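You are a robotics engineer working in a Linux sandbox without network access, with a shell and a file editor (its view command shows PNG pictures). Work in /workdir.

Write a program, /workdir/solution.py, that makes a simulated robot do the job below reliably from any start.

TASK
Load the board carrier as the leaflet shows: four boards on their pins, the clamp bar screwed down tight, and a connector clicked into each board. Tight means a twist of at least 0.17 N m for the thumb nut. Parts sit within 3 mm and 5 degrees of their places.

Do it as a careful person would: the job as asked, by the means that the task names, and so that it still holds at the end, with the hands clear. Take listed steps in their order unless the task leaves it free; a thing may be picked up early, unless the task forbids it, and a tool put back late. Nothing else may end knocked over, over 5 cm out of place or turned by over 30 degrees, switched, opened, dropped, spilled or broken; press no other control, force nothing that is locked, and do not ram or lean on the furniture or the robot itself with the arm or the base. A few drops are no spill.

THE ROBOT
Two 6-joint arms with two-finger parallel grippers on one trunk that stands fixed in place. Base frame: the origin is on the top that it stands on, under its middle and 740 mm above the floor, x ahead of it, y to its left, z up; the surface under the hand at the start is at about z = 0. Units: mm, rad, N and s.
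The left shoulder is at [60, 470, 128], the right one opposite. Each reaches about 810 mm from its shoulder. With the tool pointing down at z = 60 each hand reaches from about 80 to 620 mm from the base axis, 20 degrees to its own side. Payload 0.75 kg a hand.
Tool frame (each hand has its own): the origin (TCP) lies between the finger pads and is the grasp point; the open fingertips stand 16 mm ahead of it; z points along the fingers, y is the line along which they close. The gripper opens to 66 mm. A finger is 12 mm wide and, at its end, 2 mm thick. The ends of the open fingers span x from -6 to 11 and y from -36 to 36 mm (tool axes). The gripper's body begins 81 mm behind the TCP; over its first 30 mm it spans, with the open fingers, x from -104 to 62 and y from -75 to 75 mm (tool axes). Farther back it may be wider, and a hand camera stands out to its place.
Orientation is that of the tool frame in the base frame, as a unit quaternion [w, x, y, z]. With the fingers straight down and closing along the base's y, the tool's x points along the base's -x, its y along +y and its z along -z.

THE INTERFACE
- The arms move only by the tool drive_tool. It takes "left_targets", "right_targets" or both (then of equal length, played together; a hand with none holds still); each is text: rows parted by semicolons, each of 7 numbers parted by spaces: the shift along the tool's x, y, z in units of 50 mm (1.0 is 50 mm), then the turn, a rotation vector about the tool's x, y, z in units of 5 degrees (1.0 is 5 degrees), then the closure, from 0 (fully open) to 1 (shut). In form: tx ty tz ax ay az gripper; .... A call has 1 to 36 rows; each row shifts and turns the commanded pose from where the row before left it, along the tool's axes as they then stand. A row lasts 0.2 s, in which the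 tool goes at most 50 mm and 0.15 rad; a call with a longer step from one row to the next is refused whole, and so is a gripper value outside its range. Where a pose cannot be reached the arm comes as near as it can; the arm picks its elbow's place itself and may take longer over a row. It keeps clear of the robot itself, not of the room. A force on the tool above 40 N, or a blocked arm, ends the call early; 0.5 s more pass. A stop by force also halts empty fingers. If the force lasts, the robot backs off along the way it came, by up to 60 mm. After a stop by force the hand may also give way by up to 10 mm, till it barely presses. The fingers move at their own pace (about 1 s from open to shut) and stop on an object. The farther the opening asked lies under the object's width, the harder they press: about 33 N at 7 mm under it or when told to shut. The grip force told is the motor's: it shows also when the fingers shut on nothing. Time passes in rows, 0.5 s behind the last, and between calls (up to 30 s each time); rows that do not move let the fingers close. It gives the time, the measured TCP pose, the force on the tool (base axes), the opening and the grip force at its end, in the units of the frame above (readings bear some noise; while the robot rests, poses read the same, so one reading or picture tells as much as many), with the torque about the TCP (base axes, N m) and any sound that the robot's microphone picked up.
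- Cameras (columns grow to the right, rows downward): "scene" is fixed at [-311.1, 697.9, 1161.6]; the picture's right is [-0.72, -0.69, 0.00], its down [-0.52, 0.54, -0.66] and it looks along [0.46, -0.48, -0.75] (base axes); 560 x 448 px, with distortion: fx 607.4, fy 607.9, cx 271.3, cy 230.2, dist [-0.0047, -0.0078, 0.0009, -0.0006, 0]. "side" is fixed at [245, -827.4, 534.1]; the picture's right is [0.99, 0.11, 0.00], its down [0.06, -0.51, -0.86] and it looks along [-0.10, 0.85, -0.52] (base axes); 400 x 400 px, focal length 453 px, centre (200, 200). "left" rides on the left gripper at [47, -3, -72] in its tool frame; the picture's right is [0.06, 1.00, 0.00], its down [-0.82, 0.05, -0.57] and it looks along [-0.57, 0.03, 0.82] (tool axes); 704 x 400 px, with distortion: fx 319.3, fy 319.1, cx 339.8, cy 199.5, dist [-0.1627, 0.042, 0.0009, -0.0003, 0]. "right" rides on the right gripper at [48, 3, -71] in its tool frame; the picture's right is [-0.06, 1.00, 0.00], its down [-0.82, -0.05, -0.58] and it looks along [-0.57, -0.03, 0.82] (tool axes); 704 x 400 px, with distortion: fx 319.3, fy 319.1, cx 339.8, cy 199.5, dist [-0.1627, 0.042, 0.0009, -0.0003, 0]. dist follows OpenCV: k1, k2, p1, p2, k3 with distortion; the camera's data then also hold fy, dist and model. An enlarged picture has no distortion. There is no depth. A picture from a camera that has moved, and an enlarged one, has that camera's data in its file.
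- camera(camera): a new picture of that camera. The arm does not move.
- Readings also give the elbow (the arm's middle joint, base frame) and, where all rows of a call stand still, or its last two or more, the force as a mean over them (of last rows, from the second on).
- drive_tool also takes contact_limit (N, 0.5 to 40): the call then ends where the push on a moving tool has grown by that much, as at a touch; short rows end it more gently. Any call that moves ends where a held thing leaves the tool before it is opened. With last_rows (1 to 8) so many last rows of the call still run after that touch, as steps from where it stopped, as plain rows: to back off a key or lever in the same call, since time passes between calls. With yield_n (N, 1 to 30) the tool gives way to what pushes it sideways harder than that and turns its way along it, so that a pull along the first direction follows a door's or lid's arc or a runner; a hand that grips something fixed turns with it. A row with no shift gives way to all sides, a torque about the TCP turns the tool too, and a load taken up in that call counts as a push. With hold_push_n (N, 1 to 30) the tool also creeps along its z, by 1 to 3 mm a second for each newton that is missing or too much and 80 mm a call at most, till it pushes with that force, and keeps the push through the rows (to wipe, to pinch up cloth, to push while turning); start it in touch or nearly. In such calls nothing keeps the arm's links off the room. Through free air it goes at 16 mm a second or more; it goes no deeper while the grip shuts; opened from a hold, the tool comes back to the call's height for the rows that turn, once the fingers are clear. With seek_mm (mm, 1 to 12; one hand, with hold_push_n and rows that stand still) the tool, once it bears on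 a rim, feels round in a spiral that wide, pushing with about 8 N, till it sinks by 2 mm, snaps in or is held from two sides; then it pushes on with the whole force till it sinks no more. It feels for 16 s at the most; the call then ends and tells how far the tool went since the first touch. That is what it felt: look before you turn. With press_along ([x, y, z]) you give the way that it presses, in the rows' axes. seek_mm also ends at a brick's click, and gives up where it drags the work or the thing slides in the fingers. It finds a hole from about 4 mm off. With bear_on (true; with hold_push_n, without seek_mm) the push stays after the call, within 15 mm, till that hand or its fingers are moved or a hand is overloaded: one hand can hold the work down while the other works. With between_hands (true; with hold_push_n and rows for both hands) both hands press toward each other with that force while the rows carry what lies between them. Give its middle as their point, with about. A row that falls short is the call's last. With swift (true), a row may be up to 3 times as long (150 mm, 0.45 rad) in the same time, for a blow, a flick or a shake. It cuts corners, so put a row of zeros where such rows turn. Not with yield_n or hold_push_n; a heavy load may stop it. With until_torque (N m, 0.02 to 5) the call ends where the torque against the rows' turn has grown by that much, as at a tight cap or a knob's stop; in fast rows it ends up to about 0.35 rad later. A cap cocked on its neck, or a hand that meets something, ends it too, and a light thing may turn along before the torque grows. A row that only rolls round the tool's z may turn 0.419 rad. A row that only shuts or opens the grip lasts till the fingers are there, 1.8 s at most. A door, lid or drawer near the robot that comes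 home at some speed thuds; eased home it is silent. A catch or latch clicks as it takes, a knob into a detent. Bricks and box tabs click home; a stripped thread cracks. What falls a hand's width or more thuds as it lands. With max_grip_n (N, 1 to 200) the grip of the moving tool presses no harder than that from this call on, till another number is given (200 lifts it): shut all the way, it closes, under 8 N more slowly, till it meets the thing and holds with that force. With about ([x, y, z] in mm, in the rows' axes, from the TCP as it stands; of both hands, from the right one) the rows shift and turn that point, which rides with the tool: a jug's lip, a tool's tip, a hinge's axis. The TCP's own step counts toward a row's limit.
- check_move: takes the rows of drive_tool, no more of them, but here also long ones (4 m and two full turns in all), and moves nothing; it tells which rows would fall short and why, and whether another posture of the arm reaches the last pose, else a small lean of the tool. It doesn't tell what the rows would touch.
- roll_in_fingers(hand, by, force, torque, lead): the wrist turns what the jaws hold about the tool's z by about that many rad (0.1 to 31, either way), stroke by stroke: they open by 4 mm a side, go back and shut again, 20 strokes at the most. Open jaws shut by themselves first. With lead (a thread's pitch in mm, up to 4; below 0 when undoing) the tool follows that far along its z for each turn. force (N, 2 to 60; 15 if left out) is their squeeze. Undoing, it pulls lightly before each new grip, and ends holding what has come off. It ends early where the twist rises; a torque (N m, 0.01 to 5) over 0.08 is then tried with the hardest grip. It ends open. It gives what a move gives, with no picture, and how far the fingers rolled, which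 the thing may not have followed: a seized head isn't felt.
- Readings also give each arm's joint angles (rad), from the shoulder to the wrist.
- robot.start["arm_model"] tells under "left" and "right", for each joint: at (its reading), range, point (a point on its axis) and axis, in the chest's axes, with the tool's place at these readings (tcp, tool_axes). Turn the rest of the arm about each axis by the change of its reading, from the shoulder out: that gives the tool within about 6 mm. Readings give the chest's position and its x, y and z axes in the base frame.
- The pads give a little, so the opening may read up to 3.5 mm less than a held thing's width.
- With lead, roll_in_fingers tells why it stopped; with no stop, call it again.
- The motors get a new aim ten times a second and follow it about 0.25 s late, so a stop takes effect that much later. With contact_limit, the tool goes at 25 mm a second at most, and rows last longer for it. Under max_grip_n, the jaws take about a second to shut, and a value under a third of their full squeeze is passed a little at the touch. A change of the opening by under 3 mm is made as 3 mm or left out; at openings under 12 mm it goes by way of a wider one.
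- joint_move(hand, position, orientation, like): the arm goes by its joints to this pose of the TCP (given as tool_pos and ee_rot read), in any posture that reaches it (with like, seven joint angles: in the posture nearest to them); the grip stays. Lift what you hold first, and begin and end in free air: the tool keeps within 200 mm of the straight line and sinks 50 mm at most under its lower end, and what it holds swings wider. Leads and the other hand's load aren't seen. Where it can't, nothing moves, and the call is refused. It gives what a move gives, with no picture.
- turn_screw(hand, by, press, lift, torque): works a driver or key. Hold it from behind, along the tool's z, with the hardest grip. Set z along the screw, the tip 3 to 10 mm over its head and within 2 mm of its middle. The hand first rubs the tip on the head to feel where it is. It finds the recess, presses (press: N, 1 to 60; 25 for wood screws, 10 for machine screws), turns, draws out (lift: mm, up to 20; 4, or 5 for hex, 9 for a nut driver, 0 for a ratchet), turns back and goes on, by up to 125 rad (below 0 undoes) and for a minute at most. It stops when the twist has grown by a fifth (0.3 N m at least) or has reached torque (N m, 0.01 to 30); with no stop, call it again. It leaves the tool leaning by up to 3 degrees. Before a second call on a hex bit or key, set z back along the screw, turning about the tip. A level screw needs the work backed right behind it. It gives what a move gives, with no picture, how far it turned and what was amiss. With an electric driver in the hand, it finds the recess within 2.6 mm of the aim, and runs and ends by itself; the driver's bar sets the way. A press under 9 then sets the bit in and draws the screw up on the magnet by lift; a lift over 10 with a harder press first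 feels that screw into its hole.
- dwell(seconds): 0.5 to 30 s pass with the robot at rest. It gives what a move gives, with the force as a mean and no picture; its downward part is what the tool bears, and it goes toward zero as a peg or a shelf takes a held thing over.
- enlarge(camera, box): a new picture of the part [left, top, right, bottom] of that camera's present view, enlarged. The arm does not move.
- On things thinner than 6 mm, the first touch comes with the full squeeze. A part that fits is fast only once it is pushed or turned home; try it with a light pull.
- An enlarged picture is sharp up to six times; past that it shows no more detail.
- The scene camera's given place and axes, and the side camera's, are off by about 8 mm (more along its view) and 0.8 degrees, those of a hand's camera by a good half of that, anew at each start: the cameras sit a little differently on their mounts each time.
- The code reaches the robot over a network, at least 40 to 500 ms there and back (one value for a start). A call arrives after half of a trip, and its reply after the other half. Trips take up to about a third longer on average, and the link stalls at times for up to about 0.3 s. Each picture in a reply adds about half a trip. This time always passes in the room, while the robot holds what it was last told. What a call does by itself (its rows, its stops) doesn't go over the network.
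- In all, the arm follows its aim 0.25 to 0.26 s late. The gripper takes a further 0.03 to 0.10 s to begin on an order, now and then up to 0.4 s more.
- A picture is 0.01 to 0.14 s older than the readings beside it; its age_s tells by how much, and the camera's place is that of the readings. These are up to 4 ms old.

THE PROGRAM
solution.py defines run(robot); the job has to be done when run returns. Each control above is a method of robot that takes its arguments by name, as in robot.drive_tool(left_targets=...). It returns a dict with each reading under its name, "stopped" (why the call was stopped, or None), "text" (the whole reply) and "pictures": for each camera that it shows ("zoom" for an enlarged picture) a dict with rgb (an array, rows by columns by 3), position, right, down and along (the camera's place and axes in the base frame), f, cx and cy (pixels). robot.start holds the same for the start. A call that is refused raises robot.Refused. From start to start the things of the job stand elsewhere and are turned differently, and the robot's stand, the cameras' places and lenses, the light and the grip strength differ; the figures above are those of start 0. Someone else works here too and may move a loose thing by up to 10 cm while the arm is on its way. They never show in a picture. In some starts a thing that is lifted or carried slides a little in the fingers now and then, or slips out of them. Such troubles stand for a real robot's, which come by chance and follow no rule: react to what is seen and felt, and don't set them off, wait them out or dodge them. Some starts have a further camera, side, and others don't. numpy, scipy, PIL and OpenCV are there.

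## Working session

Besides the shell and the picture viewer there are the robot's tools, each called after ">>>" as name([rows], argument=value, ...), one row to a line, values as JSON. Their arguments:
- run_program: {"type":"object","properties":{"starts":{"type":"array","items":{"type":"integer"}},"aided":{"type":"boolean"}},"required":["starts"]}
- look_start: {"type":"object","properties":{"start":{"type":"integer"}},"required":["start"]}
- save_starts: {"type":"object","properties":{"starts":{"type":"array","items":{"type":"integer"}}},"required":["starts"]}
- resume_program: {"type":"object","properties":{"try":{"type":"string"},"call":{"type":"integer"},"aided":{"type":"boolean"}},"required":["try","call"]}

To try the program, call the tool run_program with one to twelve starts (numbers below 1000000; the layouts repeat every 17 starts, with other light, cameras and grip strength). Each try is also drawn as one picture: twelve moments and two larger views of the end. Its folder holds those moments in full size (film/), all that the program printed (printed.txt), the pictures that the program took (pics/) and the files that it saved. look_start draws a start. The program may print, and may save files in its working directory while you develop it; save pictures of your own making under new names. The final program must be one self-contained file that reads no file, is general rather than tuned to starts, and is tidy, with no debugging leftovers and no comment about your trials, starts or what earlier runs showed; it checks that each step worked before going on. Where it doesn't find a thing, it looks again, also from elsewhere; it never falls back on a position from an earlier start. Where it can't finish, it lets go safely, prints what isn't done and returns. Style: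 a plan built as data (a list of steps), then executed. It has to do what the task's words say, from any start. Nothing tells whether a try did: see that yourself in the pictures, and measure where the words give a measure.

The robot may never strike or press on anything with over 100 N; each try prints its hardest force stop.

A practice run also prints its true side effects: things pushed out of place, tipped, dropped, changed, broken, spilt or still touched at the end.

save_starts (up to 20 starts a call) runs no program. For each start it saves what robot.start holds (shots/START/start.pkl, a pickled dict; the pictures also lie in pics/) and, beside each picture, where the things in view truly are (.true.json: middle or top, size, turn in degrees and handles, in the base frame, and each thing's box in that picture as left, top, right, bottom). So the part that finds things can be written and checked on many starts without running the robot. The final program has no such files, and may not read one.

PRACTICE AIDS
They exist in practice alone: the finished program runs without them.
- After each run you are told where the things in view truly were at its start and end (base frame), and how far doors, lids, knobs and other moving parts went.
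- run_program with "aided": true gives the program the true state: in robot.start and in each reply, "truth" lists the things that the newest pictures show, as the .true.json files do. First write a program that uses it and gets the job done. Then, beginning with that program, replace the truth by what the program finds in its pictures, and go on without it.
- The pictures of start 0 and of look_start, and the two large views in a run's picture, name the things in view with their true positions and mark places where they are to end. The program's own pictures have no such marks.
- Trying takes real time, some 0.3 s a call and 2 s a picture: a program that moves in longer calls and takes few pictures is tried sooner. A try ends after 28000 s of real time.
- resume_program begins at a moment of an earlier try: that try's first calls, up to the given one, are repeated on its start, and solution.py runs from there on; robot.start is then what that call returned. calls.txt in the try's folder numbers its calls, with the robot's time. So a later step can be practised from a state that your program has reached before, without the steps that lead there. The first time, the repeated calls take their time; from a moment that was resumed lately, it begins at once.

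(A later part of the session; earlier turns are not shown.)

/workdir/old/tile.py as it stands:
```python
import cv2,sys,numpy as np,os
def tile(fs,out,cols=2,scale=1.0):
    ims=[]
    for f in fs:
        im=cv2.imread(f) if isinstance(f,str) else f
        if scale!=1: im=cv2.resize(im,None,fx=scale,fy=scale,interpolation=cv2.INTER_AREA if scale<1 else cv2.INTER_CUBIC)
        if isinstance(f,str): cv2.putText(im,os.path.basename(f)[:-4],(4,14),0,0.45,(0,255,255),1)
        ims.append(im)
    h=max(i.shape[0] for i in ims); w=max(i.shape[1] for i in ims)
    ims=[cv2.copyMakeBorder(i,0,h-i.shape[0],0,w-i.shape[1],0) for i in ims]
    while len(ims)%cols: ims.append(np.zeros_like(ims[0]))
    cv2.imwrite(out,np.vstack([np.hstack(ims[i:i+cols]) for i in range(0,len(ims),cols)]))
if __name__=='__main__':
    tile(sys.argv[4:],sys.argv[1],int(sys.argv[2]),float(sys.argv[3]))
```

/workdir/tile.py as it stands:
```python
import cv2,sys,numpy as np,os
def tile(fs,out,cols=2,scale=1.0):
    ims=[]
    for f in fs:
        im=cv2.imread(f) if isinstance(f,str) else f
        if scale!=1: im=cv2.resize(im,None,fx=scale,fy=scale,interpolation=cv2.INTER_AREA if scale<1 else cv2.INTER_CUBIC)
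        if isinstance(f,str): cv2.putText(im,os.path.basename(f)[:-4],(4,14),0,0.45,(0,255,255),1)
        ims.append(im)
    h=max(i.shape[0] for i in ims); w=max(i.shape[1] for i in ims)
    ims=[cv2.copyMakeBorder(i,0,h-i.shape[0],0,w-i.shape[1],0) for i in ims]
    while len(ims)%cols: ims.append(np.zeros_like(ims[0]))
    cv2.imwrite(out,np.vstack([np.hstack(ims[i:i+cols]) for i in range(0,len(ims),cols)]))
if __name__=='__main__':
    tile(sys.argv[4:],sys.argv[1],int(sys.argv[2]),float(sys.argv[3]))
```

```bash
cd /workdir && cat src/e_kin.py src/f_hand.py
```

```text
# ---------------------------------------------------------------- kinematics

class Linkage:
    """An arm's six joints, rebuilt at zero angles from the robot's own description."""

    def __init__(self, start, hand):
        model = start["arm_model"][hand]
        used = [j for j, axis in enumerate(model["axis"]) if norm(axis) > 0.5]
        self.used, self.limits = used, np.array(model["range"])[used]
        points, axes, at = (np.array(model[key], float)[used] for key in ("point", "axis", "at"))
        self.sense = np.sign(axes[0, 2])
        self.base = points[1] + [0, 0, start["chest position"][2]]
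        upper = spin(-axes[1] * at[1]) @ (points[2] - points[1])
        outward = spin([0, 0, self.sense * at[0]])[:, 0]
        self.upper = np.array([upper @ outward, 0, upper[2]])
        self.fore = norm(points[4] - points[2])
        self.tool = norm(np.array(model["tcp"]) - points[4])
        self.crook = np.arctan2(self.upper[0], self.upper[2])

    def frames(self, q):
        """Places and axes of the joints, and the tool's pose."""
        R, at, points, axes = np.eye(3), self.base, [], []
        roll, pitch = np.array([0, 0, self.sense]), np.array([0, 1.0, 0])
        links = (None, self.upper, [0, 0, self.fore], None, None, [0, 0, self.tool])
        for angle, axis, link in zip(q, (roll, pitch, pitch, roll, pitch, roll), links):
            points.append(at)
            axes.append(R @ axis)
            R = R @ spin(axis * angle)
            at = at if link is None else at + R @ link
        return np.array(points), np.array(axes), pose(at, turn=R)

    def forward(self, q):
        return self.frames(q)[2]

    def jacobian(self, q, point=None):
        points, axes, T = self.frames(q)
        return np.vstack([np.cross(axes, (T[:3, 3] if point is None else point) - points).T, axes.T])

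    def solve(self, T):
        """The elbow-up angles for a tool pose, or None where it is beyond reach."""
        wrist = T[:3, 3] - self.tool * T[:3, 2] - self.base
        upper, span = norm(self.upper), norm(wrist)
        fold = (span ** 2 - upper ** 2 - self.fore ** 2) / (2 * upper * self.fore)
        if abs(fold) > 1:
            return None
        fold = np.arccos(fold)
        heading = np.arctan2(wrist[1], wrist[0])
        lean = np.arctan2(norm(wrist[:2]), wrist[2]) - np.arctan2(self.fore * np.sin(fold),
                                                                  upper + self.fore * np.cos(fold))
        W = (spin([0, 0, heading]) @ spin([0, lean + fold, 0])).T @ T[:3, :3]
        return np.array([self.sense * heading, lean - self.crook, fold + self.crook,
                         self.sense * np.arctan2(W[1, 2], W[0, 2]), np.arccos(np.clip(W[2, 2], -1, 1)),
                         self.sense * np.arctan2(W[2, 1], -W[2, 0])])



# ---------------------------------------------------------------- a hand and its camera

class Hand:
    """One arm. Its poses are true ones: the readings, mended by the joints' offsets and the tool's skew."""

    def __init__(self, robot, name):
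        self.robot, self.name, self.linkage = robot, name, Linkage(robot.start, name)
        self.offsets, self.skew, self.closure = np.zeros(6), np.zeros(3), 0.0
        self.drift, self.clicks = np.zeros(6), 0
        self.read(robot.start)
        self.aim, self.aim_known = self.linkage.forward(self.angles), False
        self.plain = View(robot.start["pictures"][name])
        self.told_mount = self.mount = inverse(self.aim) @ self.plain.told

    def read(self, reply):
        """Take in the readings; the tool's place is told more finely than the angles, and sharpens them."""
        angles = np.array(reply[self.name + "_joint angles"])[self.linkage.used]
        J = self.linkage.jacobian(angles)[:3]
        miss = reply[self.name + "_tool_pos"] - self.linkage.forward(angles)[:3, 3]
        self.angles = angles + np.linalg.solve(J.T @ J + 2e4 * np.eye(6), J.T @ miss)
        self.opening, self.reply = reply[self.name + "_opening"], reply
        self.clicks += any(sound in str(reply.get("heard")) for sound in ("snap", "click"))

    def forward(self, angles):
        return self.linkage.forward(angles + self.offsets) @ pose(turn=spin(self.skew))

    @property
    def T(self):
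        return self.forward(self.angles)

    @property
    def push(self):
        """The force with which the tool bears down, friction and all."""
        return self.reply[self.name + "_wrist_force"][2]

    @property
    def torque(self):
        """The torque that holds the tool back from turning clockwise, friction and all."""
        return self.reply[self.name + "_wrist_torque"][2]

    @property
    def wound(self):
        """How far the last joint is turned clockwise, seen along the fingers."""
        return self.linkage.sense * self.angles[5]

    @property
    def reach(self):
        return norm((self.T[:3, 3] - self.linkage.base)[:2])

    @property
    def softness(self):
        """About how many mm the arm gives for each newton from below; a short arm is stiff."""
        return (self.reach / 590) ** 2

    def solve(self, T, fold=0.3):
        """The readings at which the tool has this pose, or None; the elbow keeps at least that fold."""
        angles = self.linkage.solve(T @ pose(turn=spin(-self.skew)))
        if angles is not None:
            angles = angles - self.offsets
            angles[5] = np.radians(wrap(np.degrees(angles[5])))
            room = np.minimum(angles - self.linkage.limits[:, 0], self.linkage.limits[:, 1] - angles)
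            if room.min() > 0.08 and angles[2] > self.linkage.crook + fold and angles[4] > 0.3:
                return angles
        return None

    def drawn_in(self, T, fold=0.3):
        """The pose, moved toward the shoulder as far as is needed to reach it."""
        while self.solve(T, fold) is None and norm((self.linkage.base - T[:3, 3])[:2]) > 300:
            T = pose((self.linkage.base - T[:3, 3]) * [0.02, 0.02, 0]) @ T
        return T

    def angles_for(self, T):
        angles = self.solve(T, 0.15)
        if angles is None:
            raise Setback(f"the {self.name} hand does not reach there")
        return angles

    def play(self, aims, **options):
        """Run through commanded poses, one row each."""
        for first in range(0, len(aims), 36):
            way = [self.aim] + aims[first:first + 36]
            rows = [" ".join(f"{v:.6f}" for v in (*step[:3] / 50, *np.degrees(step[3:]) / 5, self.closure))
                    for step in (untwist(inverse(a) @ b) for a, b in zip(way, way[1:]))]
            self.read(self.robot.drive_tool(**{self.name + "_targets": "; ".join(rows)}, **options))
            self.aim = way[-1]
            lag = apart(self.linkage.forward(self.angles), self.aim)
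            if self.reply["stopped"] or "hold_push_n" in options or norm(lag[:3]) > 45 or norm(lag[3:]) > 0.15:
                self.forget_aim()
                if self.reply["stopped"] and not options:
                    raise Setback(f"the {self.name} hand was stopped: {self.reply['stopped']}")
                return

    def forget_aim(self):
        self.aim, self.aim_known = self.linkage.forward(self.angles), False

    def renew_aim(self):
        """After a call that chose its own way, set the commanded pose outright."""
        if not self.aim_known:
            self.aim = raised(self.linkage.forward(self.angles), 3)
            x, y, z, w = Rotation.from_matrix(self.aim[:3, :3]).as_quat()
            try:
                self.read(self.robot.joint_move(hand=self.name, position=list(self.aim[:3, 3]),
                                                orientation=[w, x, y, z], like=self.reply[self.name + "_joint angles"]))
                self.aim_known = True
            except self.robot.Refused:
                self.forget_aim()

    def shift(self, by, step=3.0, turn=(0, 0, 0), **options):
        """Move the commanded pose in short rows."""
        count = max(1, int(np.ceil(max(norm(by) / step, norm(turn) / 0.05))))
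        aims = [nudged(self.aim, np.r_[by, turn] * (k + 1) / count) for k in range(count)]
        if self.linkage.solve(aims[-1]) is None:
            raise Setback(f"the {self.name} hand does not reach there")
        self.play(aims, **options)

    def roll(self, angle, step=0.41, **options):
        """Roll the tool clockwise about its own axis; gives how far it got."""
        count, before = max(1, int(np.ceil(abs(angle) / step))), self.wound
        self.play([self.aim @ pose(yaw=np.degrees(angle) * k / count) for k in range(1, count + 1)], **options)
        return self.wound - before

    def press(self, newtons):
        """Push straight down with that force; the aim goes the way that the joints give, or it would push outward too."""
        J = self.linkage.jacobian(self.angles)[:3, :3]
        way = -J @ J[2] / norm(J @ J[2])
        self.play([self.aim] * 3, hold_push_n=float(-newtons * way[2]), press_along=(way @ self.aim[:3, :3]).tolist())

    def seek(self):
        """Feel round, bearing lightly on a rim, till the held part sinks in."""
        self.ease()
        self.play([self.aim] * 2, hold_push_n=6, seek_mm=3, press_along=[float(v) for v in -self.aim[2, :3]])

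    def ease(self):
        """Take the push off without lifting, so that the hand does not drop when it opens."""
        start = self.T
        for _ in range(10):
            if self.push < 3 or apart(start, self.T)[2] > 1.5:
                break
            self.shift(np.clip(0.65 * self.push * self.softness, 1, 9) * UP)

    def open_to(self, opening, **options):
        self.closure = float(np.clip(1 - opening / FULL_OPENING, 0, 1))
        self.play([self.aim], **options)

    def release(self, opening):
        """Slacken the arm before the fingers open, lest it spring aside and leave one of them against the part."""
        self.ease()
        self.renew_aim()
        held = self.T
        self.step_to(held, 0)
        print('      slack', apart(held, self.T)[:3].round(1), end='')  # DEV
        self.open_to(opening)
        print(' opened', apart(held, self.T)[:3].round(1))  # DEV
        if norm(self.miss(held)[:2]) > 1.2:
            self.step_to(held, 0)

    def bearing(self, point):
        return np.degrees(np.arctan2(*(point - self.linkage.base)[1::-1]))

    def across(self, T):
        """The bearing square to a pose's x that lies nearer to the arm's own."""
        return min((yaw_of(T) - 90, yaw_of(T) + 90), key=lambda yaw: abs(wrap(yaw - self.bearing(T[:3, 3]))))

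    def miss(self, goal, point=(0, 0, 0)):
        return apply(goal, point) - apply(self.T, point)

    def rise(self, mm, step=4.0):
        """Lift the tool by about that much, whatever friction holds it back; straight up, if the arm reaches there."""
        goal = self.drawn_in(raised(self.T, mm), 0.22)
        self.shift(self.miss(goal) + 4 * UP, step)
        for _ in range(3):
            if self.miss(goal)[2] > 2:
                self.shift((self.miss(goal)[2] + 1) * UP, step)

    def draw_up(self, mm):
        """Lift the tool along a straight line in short steps, as is needed to get off pins and studs."""
        if mm > 0:
            self.ease()
            self.renew_aim()
            start = self.T
            for height in np.arange(4, mm + 4, 4):
                self.step_to(raised(start, height), 0.3)

    def step_to(self, T, learn=1.0):
        """Go to a nearby pose, allowing for each joint's sag and for the play that friction gives it.

        A joint that is to stay is aimed at the middle of its play. What is missed mends the sag.
        """
        wanted = self.angles_for(T)
        play = np.array([2, 0.028 * self.reach, 6, 3, 3.5, 2.5]) / 1000
        sag = np.array([0, -0.038 * self.reach, -6.5, 0, 0, 0]) / 1000 + self.drift
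        way = np.clip((wanted - self.angles) / np.maximum(0.25 * play, 0.0015), -1, 1)
        step = apart(self.aim, self.linkage.forward(wanted + sag + way * play))
        self.shift(step[:3], 5.0, step[3:])
        missed = np.clip(wanted - self.angles, -0.012, 0.012) * [0.25, 0.5, 0.5, 0.25, 0.25, 0.25]
        self.drift = np.clip(self.drift + learn * missed, -0.02, 0.02)

    def glide(self, goal, within, over=1.5, points=((0, 0, 10),), tries=12):
        """Bring the tool down onto a goal in ever shorter steps, till the given points of it are near enough."""
        self.renew_aim()
        drift = self.drift
        for _ in range(tries):
            miss = self.miss(goal, points)
            aside, above = norm(miss[:, :2], 1).max(), -miss[:, 2].mean()
            if aside < within and -1.5 < above < over:
                return True
            on_course = aside < max(within, 0.3 * above)
            self.step_to(raised(goal, (0.25 if on_course else 0.6) * above * (above > 4)))
        if aside < within + 1 and abs(above) < over + 1.5:
            return True
        self.drift = drift
        return False

    def snap(self, around=None, margin=3.0):
        """A picture from the hand's camera, enlarged round the given points if there are any."""
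        if around is None:
            picture = self.robot.camera(camera=self.name)["pictures"][self.name]
        else:
            self.plain.camera = self.T @ self.mount
            pixels = self.plain.project(around)
            grow = margin * self.plain.focal[0] / max(self.plain.depth(around).min(), 40)
            low, high = pixels.min(0) - grow, pixels.max(0) + grow
            half = np.maximum((high - low) / 2, self.plain.size / 12)
            middle = np.clip((low + high) / 2, self.plain.size / 12, self.plain.size * 11 / 12)
            box = np.r_[np.maximum(middle - half, 0), np.minimum(middle + half, self.plain.size)]
            picture = self.robot.enlarge(camera=self.name, box=[int(v) for v in box])["pictures"]["zoom"]
        view = View(picture)
        view.hand, view.opening, view.angles = self, self.opening, self.angles
        self.locate(view)
        return view

    def locate(self, view):
        """Give a picture the camera pose that the present offsets and mount imply."""
        view.tool = self.forward(view.angles)
        view.camera = view.tool @ self.mount
        view.screen = view.fingers = finger_screen(view.opening).moved(view.tool)

    def find_mount(self, views):
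        """Find how the camera sits on the hand from where the open fingers show."""
        outline, fits = finger_outline(FULL_OPENING), []
        for view in views:
            view.camera, view.screen = self.told_mount, Shape()
            guesses = [pose(self.told_mount[:3, 2] * mm) for mm in sorted(range(-18, 19, 3), key=abs)]
            fits.append(best_fit(view, outline, guesses, spread(8, 0.5), 18, 0.4))
        best = max(fit.found for fit in fits)
        if best < 0.6:
            raise Setback(f"the {self.name} camera does not show the fingers")
        error = np.median([untwist(fit.T) for fit in fits if fit.found > best - 0.1], axis=0)
        self.mount = inverse(twist(error)) @ self.told_mount
```

```bash
cd /workdir && cat dev.py drv_full.py build.py; grep -l "held thing left" runs/0*/log.txt runs/0*/printed.txt 2>/dev/null | while read f; do echo "$f: $(grep -c 'held thing left' $f) $(grep 'held thing left' $f | cut -c1-50 | tr '\n' '|') $(grep -c 'NOT DONE' $f)"; done | sort | tail -50
```

```text
import sys,json,glob,pickle,os,time
def loadsrc(names,g):
    for n in names: exec(compile(open(n).read(),n,'exec'),g)
loadsrc(sorted(glob.glob('/workdir/src/*.py')),globals())
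from tile import tile
np.set_printoptions(precision=2,suppress=True,linewidth=200)
DEG=np.array([1,1,1,57.3,57.3,57.3])
def loadpic(f):
    d=json.load(open(f[:-4]+'.json')); d['rgb']=cv2.imread(f)[:,:,::-1].copy(); return d
def draw(view,items,scale=1,gain=1.0,im=None,first=0):
    if im is None:
        im=(255*np.clip(view.rgb[:,:,::-1]/255,0,1)**(1/gain)).astype(np.uint8).copy()
        if scale!=1: im=cv2.resize(im,None,fx=scale,fy=scale,interpolation=cv2.INTER_CUBIC)
    for k,(shape,T) in enumerate(items):
        rows=view.edges(shape,T)
        if len(rows)==0: continue
        px=view.project(apply(T,rows[:,:3]))
        for p in (px+0.5)*scale-0.5:
            x,y=int(round(p[0])),int(round(p[1]))
            im[max(y,0):y+2,max(x,0):x+2]=[(0,0,255),(0,255,0),(255,0,255),(0,255,255)][(k+first)%4]
    return im
LOG=[]
def watch(save=True,quiet=False):
    """log every sight() with an overlay"""
    old=Bench.sight
    def sight(self,view,thing,guesses,*a,**k):
        t=time.time(); fit=old(self,view,thing,guesses,*a,**k); n=len(LOG); LOG.append(n)
        who=sys._getframe(1).f_code.co_name
        if not hasattr(view,'n'): view.n=n; view.im=None; view.k=0
        if not quiet: print(f"{n:3d} {who[:9]} {view.hand.name[0]} {thing.kind.name[:5]} f={fit.found:.2f} L={fit.length:.0f} at {fit.T[:3,3].round(1)} yaw {yaw_of(fit.T):.1f} tilt {tilt_of(fit.T):.1f} d {(apart(guesses[0],fit.T)*DEG).round(1)} {time.time()-t:.1f}s")
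        if save:
            os.makedirs('o',exist_ok=True)
            view.im=draw(view,[(thing.kind.shape,fit.T)],im=view.im,first=view.k); view.k+=1
            cv2.imwrite(f'o/{view.n:03d}.jpg',view.im)
            d=dict(view.__dict__,rgb=cv2.imencode('.png',view.rgb.astype(np.uint8))[1],tone=None,maps={},hand=view.hand.name,im=None,screen=view.screen.solids,fingers=None)
            pickle.dump(dict(view=d,kind=thing.kind.name,T=fit.T,found=fit.found,guesses=guesses,a=a,k=k,who=who),open(f'o/{n:03d}.pkl','wb'))
        return fit
    Bench.sight=sight
def reload_sight(f):
    D=pickle.load(open(f,'rb')); v=View.__new__(View); v.__dict__.update(D['view'])
    v.rgb=cv2.imdecode(v.rgb,1).astype(np.float32); v.tone=cv2.GaussianBlur(np.sqrt(v.rgb+12)*16,(0,0),0.7); v.screen=Shape(v.screen,step=1000)
    D['view']=v; D['kind']={k.name:k for k in (CARRIER,BOARD,BAR,NUT,CONNECTOR)}[D['kind']]
    return D
def compare(b,robot):
    tr={}
    for t in ALLTRUTH: tr[(t['name'],tuple(np.round(t['centre'])))]=t
    for th in b.things:
        c=[t for t in tr.values() if th.kind.name in t['name'] and 'rest' not in t['name'] and 'leaflet' not in t['name'] and (th.kind is CARRIER)==('carrier' in t['name'])]
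        if c:
            t=min(c,key=lambda t:norm(th.T[:2,3]-t['centre'][:2])); print('  vs truth',th.kind.name,(th.T[:2,3]-t['centre'][:2]).round(1),round(wrap(yaw_of(th.T)-t['yaw']),1))
ALLTRUTH=[]
class Spy:
    """robot wrapper: keeps truth and logs notable replies"""
    def __init__(s,robot,verbose=False):
        s.r=robot; s.start=robot.start; s.Refused=robot.Refused; s.n=0; s.verbose=verbose; s.truth=robot.start.get('truth',[]); ALLTRUTH.extend(s.truth)
    def __getattr__(s,name):
        def call(**k):
            s.n+=1
            r=getattr(s.r,name)(**k)
            if 'truth' in r: s.truth=r['truth']; ALLTRUTH.extend(s.truth)
            opts={a:v for a,v in k.items() if 'targets' not in a and a!='press_along'}
            if r.get('stopped') or s.verbose or name in('roll_in_fingers','dwell') or (name=='drive_tool' and opts) or 'sound' in r:
                print(f'   [{s.n}] {name} {opts} stopped={r.get("stopped")}',{a:v for a,v in r.items() if a not in('text','truth','pictures','stopped') and not a.startswith(('left_','right_','chest')) and 'joints allow' not in a})
            return r
        return call

KINDS={k.name:k for k in (CARRIER,BOARD,BAR,NUT,CONNECTOR)}
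class _P(pickle.Pickler):
    def persistent_id(s,o):
        if isinstance(o,Kind): return o.name
        if isinstance(o,Spy): return 'robot'
class _U(pickle.Unpickler):
    def persistent_load(s,i): return s.robot if i=='robot' else KINDS[i]
def ck(robot,tag,*state):
    """checkpoint for resume_program"""
    os.makedirs('ck',exist_ok=True); _P(open(f'ck/{robot.n}.pkl','wb')).dump(state); print('CK',robot.n,tag)
def unck(robot,run,n):
    u=_U(open(f'/workdir/runs/{run}/ck/{n}.pkl','rb')); u.robot=robot; robot.n=n; return u.load()
def tell(hand,tag,thing=None,seat=None):
    r=hand.reply; h=hand.name
    print('     ',tag,'t',r.get('t'),(apart(seat.T,thing.T)*DEG).round(2) if thing else hand.T[:3,3],'F',r[h+'_wrist_force'],'M',r[h+'_wrist_torque'],'open',hand.opening)
def trouble(bench):
    import traceback; print('   TRACE',' < '.join(f'{f.name}:{f.lineno}' for f in traceback.extract_tb(sys.exc_info()[2])[::-1]))
    bench.robot.camera(camera='scene'); print('   TRUTH',[(t['name'][-9:],t['centre'],t['yaw'],t['foot_top_z']) for t in bench.robot.truth if 'leaflet' not in t['name']])
def full(robot):
    sys.stdout=open('log.txt','w',buffering=1); t=time.time(); watch(); run(Spy(robot)); print('WALL',time.time()-t)
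def again(robot,name,n):
    sys.stdout=open('log.txt','w',buffering=1); t=time.time(); watch(); b,plan=unck(Spy(robot),name,n)
    print(carry_out(b,plan,recover)); print('WALL',time.time()-t)
def truenut(bench,nut):
    c=[t for t in bench.robot.truth if 'thumb' in t['name'] and norm(nut.T[:2,3]-t['centre'][:2])<30]
    return (c[0]['yaw'],c[0]['foot_top_z'][0]) if c else None
ERR=[]

def dropping(robot,p,kinds=('board','bar','nut','connector')):
    """dev test of the recovery: open the fingers under way"""
    sys.stdout=open('log.txt','w',buffering=1); t=time.time(); watch(); spy=Spy(robot); G=globals()
    rng=np.random.default_rng(int(abs(robot.start['left_tool_pos'][0])*10+abs(robot.start['right_tool_pos'][1])*1000)); armed=[]; done=set(); old=G['pick']
    def pick(bench,thing,move):
        old(bench,thing,move); key=(thing.kind.name,sum(x.fitted for x in bench.things))
        if key not in done and thing.kind.name in kinds and rng.random()<p: armed.append((move.hand.name,move.hold.width,thing.kind.name))
        done.add(key)
    G['pick']=pick
    drive=spy.__getattr__('drive_tool')
    def drive_tool(**k):
        if armed and armed[0][0]+'_targets' in k:
            h,w,name=armed[0]; rows=k[h+'_targets'].split('; ')
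            if len(rows)>=8:
                armed.clear(); n=int(min(rng.exponential(6),len(rows)-4))
                rows=rows[:n]+[r.rsplit(' ',1)[0]+f' {1-(w+5)/66:.3f}' for r in rows[n:n+4]]
                drive(**{h+'_targets':'; '.join(rows)}); r=dict(drive(**{h+'_targets':'0 0 0 0 0 0 1'})); r['stopped']=f'DROP {name} row {n} at {r[h+"_tool_pos"]}'
                return r
        return drive(**k)
    spy.drive_tool=drive_tool
    b=Bench(spy); print(carry_out(b,[("cameras checked", get_ready), ("carrier and parts found", take_stock)], park))
    for title,action,*args in loading_plan(b):
        if action is plug_in and not occupant(b,BOARD,args[0]): continue
        if action in (run_down,tighten): continue
        for attempt in range(4):
            try:
                if attempt: recover(b)
                ck(spy,title,b,[(title,action,*args)]); action(b,*args); print('done:',title); break
            except (Setback,robot.Refused) as e:
                print(f"setback at '{title}': {e}"); trouble(b)
        else:
            print('NOT DONE',title)
            try: give_up(b)
            except Setback: pass
    print('WALL',time.time()-t)

def tipping(robot,n_con=3,n_nut=1):
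    """dev test of setting upright: lay parts down tipped, then let the program's own recovery work"""
    sys.stdout=open('log.txt','w',buffering=1); t=time.time(); watch(); spy=Spy(robot)
    b=Bench(spy); print(carry_out(b,[("cameras checked", get_ready), ("carrier and parts found", take_stock)], park))
    ck(spy,'stock',b); tipping_on(b,n_con,n_nut); print('WALL',time.time()-t)
def tipping_on(b,n_con,n_nut):
    rng=np.random.default_rng(int(abs(b.carrier.T[0,3]*10)))
    todo=[t for t in b.things if t.kind is CONNECTOR][:n_con]+[t for t in b.things if t.kind is NUT][:n_nut]
    for k,th in enumerate(todo):
        try:
            place=bare_places(b,lambda p:norm(p-[300,-200,0]))[0]; g=k%2 if th.kind is CONNECTOR else 0
            ms=[m for m in moves(b,th,th.T,Seat(None,pose(place,yaw_of(th.T)))) if m.hold.key[0]==th.kind.grips[g] and m.hold.key[2]==0]
            if not ms: print('skip'); continue
            m=ms[0]; pick(b,th,m); h=m.hand
            pp=rng.choice([-60,60]) if th.kind is CONNECTOR else -80
            b.visit(h,(T for T in (pointing(place+(55 if pp<0 else 62)*UP,h.bearing(place)+y,pp) for y in (90,-90,60,-60,120,-120,0,180,150,-150,30,-30)) if h.solve(T,0.4) is not None))
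            h.open_to(m.hold.width+10); h.open_to(0); th.put(level_pose(th.T,20)); th.askew=True; h.rise(60)
            b.robot.camera(camera='scene'); print('TIP',th.kind.name,min(((t['centre'],t['yaw'],t['foot_top_z']) for t in b.robot.truth if th.kind.name in t['name']),key=lambda t:norm(t[0][:2]-place[:2])))
            ck(b.robot,'tipped',b,th); right(b,th)
        except (Setback,b.robot.Refused) as e:
            print('setback',e); trouble(b)
            for h in b.hands: free_hand(b,h)
def right(b,th):
    print('FOUND',find_again(b,th),th.T[:3,3],tilt_of(th.T))
    for _ in range(4):
        if th not in b.things or not th.tipped: break
        st,m=righting_leg(b,th); print('==',m.hand.name,m.hold.width,m.hold.key,round(m.price,1),tilt_of(st.T),b.robot.n)
        set_upright(b,th,st,m); b.robot.camera(camera='scene')
        print('NOW',th.T[:3,3],round(tilt_of(th.T)),min(((t['centre'],t['yaw'],t['foot_top_z']) for t in b.robot.truth if th.kind.name in t['name']),key=lambda t:norm(t[0][:2]-th.T[:2,3])))

def tipping_again(robot,name,n,a,c):
    sys.stdout=open('log.txt','w',buffering=1); t=time.time(); watch(); b,=unck(Spy(robot),name,n); tipping_on(b,a,c); print('WALL',time.time()-t)
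def right_again(robot,name,n):
    sys.stdout=open('log.txt','w',buffering=1); t=time.time(); watch(); b,th=unck(Spy(robot),name,n); right(b,th); print('WALL',time.time()-t)
import sys; sys.path.insert(0,'/workdir'); import dev
def run(robot): dev.full(robot)
import glob,re,sys
text=''.join(open(f).read() for f in sorted(glob.glob('/workdir/src/*.py')))
text=''.join(l for l in text.splitlines(True) if '# DEV' not in l)
text=re.sub(r'\n{4,}','\n\n\n',text)
open(sys.argv[1] if len(sys.argv)>1 else '/workdir/solution.py','w').write(text)
runs/021_start22/log.txt: 1    [635] drive_tool {} stopped=stopped in row 4 (l| 0
runs/021_start22/printed.txt: 1 dev.Setback: the left hand was stopped: stopped in| 0
runs/028_start22/log.txt: 1    [763] drive_tool {'until_torque': 0.12} stopped| 0
runs/029_start38/log.txt: 6    [127] drive_tool {} stopped=stopped in row 8 (l|setback at 'board 3 on its pins': the left hand wa|   [231] drive_tool {} stopped=stopped in row 7 (l|setback at 'board 2 on its pins': the left hand wa|   [381] drive_tool {} stopped=stopped in row 7 (l|setback at 'clamp bar on the studs': the left hand| 1
runs/035_start41/log.txt: 2    [348] drive_tool {} stopped=stopped in row 6 (l|setback at 'thumb nut 1 on its stud': the left han| 1
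runs/037_start45/log.txt: 2    [387] drive_tool {} stopped=stopped in row 7 (r|setback at 'thumb nut 2 on its stud': the right ha| 0
runs/037_start46/log.txt: 2    [311] drive_tool {} stopped=stopped in row 10 (|setback at 'thumb nut 1 on its stud': the left han| 0
runs/039_start47/log.txt: 2    [186] drive_tool {} stopped=stopped in row 2 (l|setback at 'board 3 on its pins': the left hand wa| 0
runs/042_start56/log.txt: 2    [227] drive_tool {} stopped=stopped in row 10 (|setback the right hand was stopped: stopped in row| 0
runs/045_start58/log.txt: 2    [733] drive_tool {} stopped=stopped in row 12 (|setback at 'connector clicked into board 3': the r| 0
runs/045_start72/log.txt: 2    [205] drive_tool {} stopped=stopped in row 23 (|setback at 'board 1 on its pins': the left hand wa| 1
runs/049_start75/log.txt: 2    [326] drive_tool {} stopped=stopped in row 10 (|setback at 'thumb nut 1 on its stud': the left han| 0
runs/050_start78/log.txt: 2    [441] drive_tool {} stopped=stopped in row 10 (|setback at 'thumb nut 2 on its stud': the right ha| 0
runs/050_start82/log.txt: 2    [764] drive_tool {} stopped=stopped in row 8 (r|setback at 'connector clicked into board 1': the r| 0
runs/051_start87/log.txt: 2    [207] drive_tool {} stopped=stopped in row 21 (|setback at 'board 1 on its pins': the left hand wa| 0
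runs/053_start113/printed.txt: 2 setback at 'board 3 on its pins': the left hand wa|setback at 'board 2 on its pins': the left hand wa| 1
```

```bash
cd /workdir && cat src/c_view.py src/b_shape.py && sed -n 1,200p src/a_base.py | grep -n "^def \|^class \|^[A-Z]" && grep -n "green" -A8 src/h_map.py | head -60; cat runs/053_start113/pics/179_zoom.json
```

```text
# ---------------------------------------------------------------- pictures

class View:
    """One picture with its lens, its camera's pose and the solids that may hide things in it."""

    def __init__(self, picture):
        self.rgb = picture["rgb"].astype(np.float32)
        self.size = np.array(self.rgb.shape[1::-1])
        self.focal = np.array([picture["f"], picture.get("fy", picture["f"])])
        self.centre = np.array([picture["cx"], picture["cy"]]) - 0.5
        self.dist = np.array(picture.get("dist", np.zeros(5)), float)
        axes = np.array([picture["right"], picture["down"], picture["along"]]).T
        self.told = pose(picture["position"], turn=Rotation.from_matrix(axes).as_matrix())
        self.tone = cv2.GaussianBlur(np.sqrt(self.rgb + 12) * 16, (0, 0), 0.7)
        self.camera, self.screen, self.maps = self.told, Shape(), {}

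    @property
    def eye(self):
        return self.camera[:3, 3]

    def depth(self, points):
        return (points - self.eye) @ self.camera[:3, 2]

    def project(self, points):
        local = (points - self.eye) @ self.camera[:3, :3]
        depth = np.maximum(local[..., 2], 1e-3)
        x, y = np.clip(local[..., 0] / depth, -3, 3), np.clip(local[..., 1] / depth, -3, 3)
        k1, k2, p1, p2 = self.dist[:4]
        r = x * x + y * y
        s = 1 + k1 * r + k2 * r * r
        bent = np.stack([x * s + 2 * p1 * x * y + p2 * (r + 2 * x * x),
                         y * s + p1 * (r + 2 * y * y) + 2 * p2 * x * y], -1)
        return bent * self.focal + self.centre

    def inside(self, pixels, margin=2):
        return np.all((pixels > margin) & (pixels < self.size - 1 - margin), axis=-1)

    def shows(self, points, grow=0.0):
        shown = self.inside(self.project(points), 3) & (self.depth(points) > 20)
        shown[shown] = ~self.screen.hides(self.eye, points[shown], grow)
        return shown

    def sample(self, image, pixels):
        return cv2.remap(image, pixels.astype(np.float32), None, cv2.INTER_LINEAR, borderMode=cv2.BORDER_REPLICATE)

    def edges(self, shape, T):
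        """The shape's edge points that show in this picture, in the shape's frame."""
        rows = shape.edges(apply(inverse(T), self.eye))
        return rows[self.shows(apply(T, rows[:, :3]))]

    def across(self, rows, T):
        """Pixels of edge points, their unit normals, and the pixels per mm along the edge."""
        pixels = self.project(apply(T, rows[:, :3]))
        along = (self.project(apply(T, rows[:, :3] + 0.1 * rows[:, 3:6])) - pixels) * 10
        scale = np.maximum(norm(along, 1), 1e-6)
        return pixels, along[:, ::-1] * [-1, 1] / scale[:, None], scale

    def steps(self, pixels, normals, reach):
        """Strength of the picture's steps at whole-pixel offsets along the normals."""
        offsets = np.arange(-reach - 2, reach + 3)
        line = pixels[:, None] + normals[:, None] * offsets[:, None]
        side = (normals[:, ::-1] * [1.5, -1.5])[:, None]
        tone = sum(self.sample(self.tone, line + k * side) for k in (-1, 0, 1)) / 3
        return norm(tone[:, 2:] - tone[:, :-2], 2) / np.sqrt(3)

    def match(self, pixels, normals, reach):
        """For each edge point, the offset in pixels to the step that suits it best, and its strength."""
        power = self.steps(pixels, normals, reach)
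        before, mid, after = power[:, :-2], power[:, 1:-1], power[:, 2:]
        peak = (mid > before) & (mid >= after)
        offsets = np.arange(-reach, reach + 1) + np.where(
            peak, 0.5 * (before - after) / np.minimum(before - 2 * mid + after, -1e-6), 0)
        merit = peak * mid / (mid + 25) * np.exp(-0.5 * (offsets / (0.6 * reach)) ** 2)
        pick = np.arange(len(pixels)), merit.argmax(1)
        return offsets[pick], (mid * peak)[pick]

    def edge_maps(self, shrink):
        """How sure an edge lies near each pixel of the shrunk picture, for eight directions of its normal."""
        if shrink not in self.maps:
            tone = cv2.resize(self.tone, None, fx=1 / shrink, fy=1 / shrink, interpolation=cv2.INTER_AREA)
            tone = cv2.GaussianBlur(tone, (0, 0), 0.7)
            gx, gy = (cv2.Sobel(tone, -1, *d, ksize=3) / 4 for d in ((1, 0), (0, 1)))
            xx, xy, yy = (gx * gx).mean(2), (gx * gy).mean(2), (gy * gy).mean(2)
            maps = []
            for angle in np.arange(8) * np.pi / 8:
                c, s = np.cos(angle), np.sin(angle)
                power = c * c * xx + 2 * c * s * xy + s * s * yy
                sure = ((power / (xx + yy + 1e-3)) ** 3 * power / (power + 64)).astype(np.float32)
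                sure = cv2.GaussianBlur(cv2.dilate(sure, np.ones((3, 3), np.uint8)), (0, 0), 1)
                maps.append(sure - 0.5 * cv2.blur(sure, (19, 19)))
            self.maps[shrink] = maps
        return self.maps[shrink]

    def search(self, shape, guesses, reach_mm, grain_mm, keep, normal=None):
        """The poses that suit the picture best, from the guesses slid across the normal or the line of sight."""
        best, shown = [], None
        for T in guesses:
            if shown is None or norm(apart(shown, T)[3:]) > 0.25:
                rows, shown = self.edges(shape, T), T
                rows = rows[::1 + len(rows) // 300]
            pixels, normals, scale = self.across(rows, T)
            ok = self.inside(pixels)
            if ok.sum() < 12:
                continue
            centre = apply(T, rows[ok, :3].mean(0))
            if not best:
                per_mm = self.focal[0] / self.depth(centre)
                shrink = max(1, round(grain_mm * per_mm))
                reach = int(np.clip(reach_mm * per_mm / shrink, 2, 90))
                maps = [cv2.copyMakeBorder(m, *[reach + 1] * 4, cv2.BORDER_CONSTANT) for m in self.edge_maps(shrink)]
            bins = np.round(np.arctan2(normals[:, 1], normals[:, 0]) * 8 / np.pi).astype(int) % 8
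            weights = (rows[:, 6] * scale)[ok]
            score = np.zeros((2 * reach + 1, 2 * reach + 1), np.float32)
            for (x, y), b, w in zip(((pixels[ok] + 0.5) / shrink).astype(int) + 1, bins[ok], weights / weights.sum()):
                score += np.float32(w) * maps[b][y:y + 2 * reach + 1, x:x + 2 * reach + 1]
            slope = (self.project(centre + np.eye(3)) - self.project(centre)).T / shrink
            slope = np.vstack([slope, centre - self.eye if normal is None else normal])
            for _ in range(2):
                y, x = np.unravel_index(score.argmax(), score.shape)
                best.append((score[y, x], pose(np.linalg.solve(slope, [x - reach, y - reach, 0])) @ T))
                score[max(y - 3, 0):y + 4, max(x - 3, 0):x + 4] = -1
        best.sort(key=lambda item: -item[0])
        return [T for _, T in best[:keep]]


class Fit:
    """A shape's pose, what the edges alone tell of it, and the share and length of edges found and looked for."""

    def __init__(self, T, information=np.zeros((6, 6)), found=0.0, length=0.0):
        self.T, self.information, self.found, self.length = T, information, found, length


def fit_edges(views, shape, guess, doubt, reach_mm=(2, 1.2, 0.7, 0.5), start=None):
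    """Pull a shape's edges onto the steps in pictures; doubt is the guess's spread in the shape's own axes."""
    T, prior = guess if start is None else start, np.diag(doubt ** -2.0)
    for stage, mm in enumerate(reach_mm):
        if stage in (0, len(reach_mm) - 2):
            shown = [(view, view.edges(shape, T)) for view in views]
        parts = []
        for view, rows in shown:
            if len(rows) < 12:
                continue
            points = apply(T, rows[:, :3])
            per_mm = view.focal[0] / np.median(view.depth(points))
            reach = int(np.clip(round(mm * per_mm), 2, 30))
            pixels, normals, scale = view.across(rows, T)
            offsets, power = view.match(pixels, normals, reach)
            slope = np.stack([((view.project(points + 0.1 * T[:3, k]) - pixels) * normals).sum(1) * 10
                              for k in range(3)], 1)
            seen = rows[:, 6] * np.minimum(1, scale / per_mm)
            sigma = np.hypot(0.35, 0.06 * per_mm)
            parts.append(np.c_[slope, np.cross(rows[:, :3], slope), offsets, power ** 2 / (power ** 2 + 36),
                               seen, np.full(len(rows), sigma), np.full(len(rows), max(0.3 * reach, 1.5 * sigma))])
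        if not parts:
            return Fit(T)
        data = np.vstack(parts)
        J, (offsets, strength, seen, sigma, width) = data[:, :6], data[:, 6:].T
        off, step = untwist(inverse(guess) @ T), np.zeros(6)
        for _ in range(5):
            agree = strength / (1 + ((offsets - J @ step) / width) ** 2) ** 2
            weight = agree * seen / 6 / np.maximum(sigma, width / 1.5) ** 2
            information = J.T @ (J * weight[:, None])
            step = np.linalg.solve(information + prior, J.T @ (weight * offsets) - prior @ off)
        T = T @ twist(step)
    found = (strength * seen * (np.abs(offsets - J @ step) < 2.2 * sigma)).sum() / seen.sum()
    return Fit(T, information, found, seen.sum())


def best_fit(view, shape, guesses, doubt, reach_mm, grain_mm=0.7, keep=4, normal=None):
    """Search round the guesses, fit the likeliest poses, and try the best one a little nearer and farther."""
    fits = [(Fit(guesses[0]), None)]
    reaches = [mm for mm in (4 * grain_mm, 2.5 * grain_mm, 1.5 * grain_mm) if mm > 0.8] + [0.7, 0.5]
    for start in view.search(shape, guesses, reach_mm, grain_mm, keep, normal):
        guess = min(guesses, key=lambda T: norm(apart(T, start)[3:]) + 1e-4 * norm(apart(T, start)[:3]))
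        fits.append((fit_edges([view], shape, guess, doubt, reaches, start), guess))
    enough = 0.6 * max(fit.length for fit, _ in fits)
    best, guess = max(fits, key=lambda item: item[0].found * min(item[0].length, enough))
    rows = view.edges(shape, best.T)
    if best.found < 0.25 or len(rows) == 0:
        return best
    ray = apply(best.T, rows[:, :3].mean(0)) - view.eye
    return max([best] + [fit_edges([view], shape, guess, doubt, reaches[-3:], pose(share * ray) @ best.T)
                         for share in (-0.02, 0.02)], key=lambda fit: fit.found * min(fit.length, enough))


# ---------------------------------------------------------------- shapes

def block(x, y, z, bevel=0.0):
    """Corners of a box with the given spans and bevelled edges."""
    return np.array([[x[i] + bevel * (1 - 2 * i) * (axis != 0), y[j] + bevel * (1 - 2 * j) * (axis != 1),
                      z[k] + bevel * (1 - 2 * k) * (axis != 2)]
                     for i in (0, 1) for j in (0, 1) for k in (0, 1) for axis in range(3 if bevel else 1)], float)


def ring(x, y, z, radius, sides=24):
    a = np.arange(sides) * 2 * np.pi / sides
    return np.c_[x + radius * np.cos(a), y + radius * np.sin(a), np.full(sides, float(z))]


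def rod(x, y, *levels, sides=24):
    """Corners of an upright round solid from (height, radius) pairs."""
    return np.vstack([ring(x, y, z, radius, sides) for z, radius in levels])


def edge_rows(a, b, n1, n2, step):
    """Points along an edge, each with the edge's direction, its two faces' normals and its length."""
    length = norm(b - a)
    count = max(1, int(round(length / step)))
    points = a + (np.arange(count)[:, None] + 0.5) / count * (b - a)
    return np.c_[points, np.tile(np.r_[(b - a) / length, n1, n2, length / count], (count, 1))]


class Shape:
    """Convex solids and level marks, as points along their edges and as things that hide or block.

    A mark shows from the side on which its loop runs anticlockwise.
    """

    def __init__(self, solids=(), marks=(), step=2.0):
        self.solids, self.planes, rows = list(solids), [], [np.zeros((0, 13))]
        for corners in solids:
            hull = ConvexHull(corners)
            self.planes.append(np.unique(hull.equations.round(4), axis=0))
            for i, face in enumerate(hull.simplices):
                for k, j in enumerate(hull.neighbors[i]):
                    n1, n2 = hull.equations[i, :3], hull.equations[j, :3]
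                    if j > i and n1 @ n2 < 0.9999:
                        rows.append(edge_rows(*corners[np.delete(face, k)], n1, n2, step))
        for loop in marks:
            facing = np.sign(np.cross(loop[1] - loop[0], loop[2] - loop[1])[2]) * UP
            rows += [edge_rows(a, b, facing, facing, step) for a, b in zip(loop, np.roll(loop, -1, axis=0))]
        self.rows = np.vstack(rows)

    @property
    def corners(self):
        return np.vstack(self.solids)

    def moved(self, T):
        shape, R = Shape(), T[:3, :3]
        shape.solids = [apply(T, s) for s in self.solids]
        shape.planes = [np.c_[p[:, :3] @ R.T, p[:, 3] - p[:, :3] @ R.T @ T[:3, 3]] for p in self.planes]
        shape.rows = np.c_[apply(T, self.rows[:, :3]),
                           (self.rows[:, 3:12].reshape(-1, 3) @ R.T).reshape(-1, 9), self.rows[:, 12]]
        return shape

    def __add__(self, other):
        shape = Shape()
        shape.solids, shape.planes = self.solids + other.solids, self.planes + other.planes
        shape.rows = np.vstack([self.rows, other.rows])
        return shape

    def hides(self, eye, points, grow=-0.1):
        """Which of the points lie behind or inside a solid, as seen from the eye."""
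        hidden = np.zeros(len(points), bool)
        rays = points - eye
        unit = rays / norm(rays, 1)[:, None]
        for corners, planes in zip(self.solids, self.planes):
            middle = corners.mean(0) - eye
            radius = norm(corners - eye - middle, 1).max() + abs(grow)
            near = np.flatnonzero(middle @ middle - (unit @ middle) ** 2 < radius ** 2)
            rate = rays[near] @ planes[:, :3].T
            rate[np.abs(rate) < 1e-9] = 1e-9
            at = (grow - planes[:, 3] - planes[:, :3] @ eye) / rate
            enter = np.where(rate < 0, at, 0).max(1, initial=0)
            hidden[near] |= enter < np.where(rate > 0, at, 1).min(1, initial=1)
        return hidden

    def edges(self, eye):
        """The edge points that show from the eye, as rows of point, direction and length."""
        rows = self.rows
        rays = eye - rows[:, :3]
        faces = [(rays * rows[:, k:k + 3]).sum(1) > 0 for k in (6, 9)]
        bend = (rows[:, 6:9] * rows[:, 9:12]).sum(1)
        rounded = (bend > 0.9) & (bend < 0.9999)
        rows = rows[np.where(rounded, faces[0] ^ faces[1], faces[0] | faces[1])]
        return rows[~self.hides(eye, rows[:, :3])][:, [0, 1, 2, 3, 4, 5, 12]]


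class Bulk:
    """A shape made ready for quick questions about room."""

    def __init__(self, shape):
        self.planes = shape.planes
        self.points = np.vstack([shape.rows[:, :3], shape.corners])
        self.low, self.high = (np.array([pick(s, 0) for s in shape.solids]) for pick in (np.min, np.max))

    def distance(self, points, most):
        """How near the points come to the solids, up to the given distance."""
        points = points[np.all((points > self.low.min(0) - most) & (points < self.high.max(0) + most), 1)]
        if len(points):
            near = np.all((self.low < points.max(0) + most) & (self.high > points.min(0) - most), 1)
            for k in np.flatnonzero(near):
                box = np.maximum(self.low[k] - points, points - self.high[k]).max(1)
                close = box < most
                faces = (points[close] @ self.planes[k][:, :3].T + self.planes[k][:, 3]).max(1)
                most = np.maximum(faces, box[close]).min(initial=most)
        return most

    def gap(self, other, T, most):
        """The gap to another bulk at the pose T, up to the given width."""
        return other.distance(apply(inverse(T), self.points), self.distance(apply(T, other.points), most))
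11:UP = np.array([0, 0, 1.0])
12:DOWNWARD = np.diag([-1.0, 1, -1])
15:class Setback(Exception):
19:class NoWay(Setback):
25:def pose(xyz=(0, 0, 0), yaw=0.0, turn=None):
33:def spin(vector):
37:def spin_vector(R):
41:def inverse(T):
45:def apply(T, points):
49:def twist(step):
54:def untwist(T):
58:def yaw_of(T):
62:def tilt_of(T):
66:def wrap(degrees):
70:def norm(v, axis=None):
74:def spread(shift, turn):
79:def raised(T, mm):
83:def turned(T, yaw):
88:def apart(A, B):
93:def nudged(T, step):
35:    Glare hides dark and green things from some places only, so these count if any steep view shows them.
36-    """
37-
38-    def __init__(self, views, level):
39-        points = map_points(np.dstack(np.meshgrid(*(np.arange((b - a) / CELL) for a, b in (MAP_Y, MAP_X)))), level)
40:        self.dark, self.green, self.pale, self.foreign, merit = np.zeros((5, *points.shape[:2]), np.float32)
41-        for view in views:
42-            coarse = view.shows(points[::3, ::3].reshape(-1, 3), 2.5).reshape(points[::3, ::3].shape[:2])
43-            shown = cv2.erode(coarse.astype(np.uint8), np.ones((3, 3), np.uint8)).repeat(3, 0).repeat(3, 1)
44-            shown = shown[:len(points), :points.shape[1]] > 0
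45-            tint = np.log(view.sample(view.rgb, view.project(points)) + 10)
46-            lit, blueness = shown & (tint[..., 2] > 4.0), tint[..., 2] - tint[..., 0]
47-            if lit.sum() < 200:
48-                continue
--
50:            red, green, blue = np.moveaxis(tint - np.median(tint[bare], 0), 2, 0)
51:            warm, dark = ramp(red - blue, 0.06, 0.22), ramp(green, -0.35, -0.8)
52-            distance = norm(points - view.eye, 2)
53-            steepness = shown * (view.eye[2] - level) / distance
54-            best = steepness / distance ** 2 > merit
55-            merit = np.maximum(merit, steepness / distance ** 2)
56-            self.pale[best], self.foreign[best] = (warm * (1 - dark))[best], np.maximum(warm, dark)[best]
57-            steep = ramp(steepness, 0.55, 0.7)
58:            self.dark = np.maximum(self.dark, steep * np.maximum(dark, warm * ramp(green, -0.05, -0.35)))
59:            self.green = np.maximum(self.green, steep * ramp(np.minimum(green - red + 0.3, green - blue), 0.1, 0.25)
60:                                    * ramp(green - (red + blue) / 2, 0.03, 0.12))
61-        self.shown = (merit > 0).astype(np.float32)
62-
63-    def is_bare(self, place, mm):
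64-        """Whether the bench showed bare all round a place."""
65-        (left, top), (right, bottom) = (map_cells(place + side * mm).astype(int) for side in (-1, 1))
66-        return np.maximum(self.foreign, 1 - self.shown)[top:bottom, left:right].mean() < 0.04
67-
68-    def matches(self, layer, rate, yaws, count, mm):
--
124:        return self.matches(self.green, rate, (0, 30, 60), 7, 45)
125-
126-    def small_parts(self):
127-        """Spots of a nut's or a connector's size, with mostly bare bench round them."""
128-        def rate(mean):
129-            around = np.sort([mean(s * np.array([19, 27]), (-10, 10), 0.3) for s in (-1, 1)]
130-                             + [mean((-10, 10), s * np.array([19, 27]), 0.3) for s in (-1, 1)], 0)
131-            return mean((-8, 8), (-8, 8), 0) - 0.5 * around[2] - 0.3 * around[3] - 0.5 * around[1]
132-        return self.matches(self.foreign, rate, (0, 45), 20, 26)
{"position": [252.8, 118.0, 215.3], "right": [0.8348, 0.5504, -0.0116], "down": [0.411, -0.6092, 0.6782], "along": [0.3662, -0.571, -0.7348], "f": 389.4, "cx": 348.2, "cy": 276.7, "age_s": 0.051}
```

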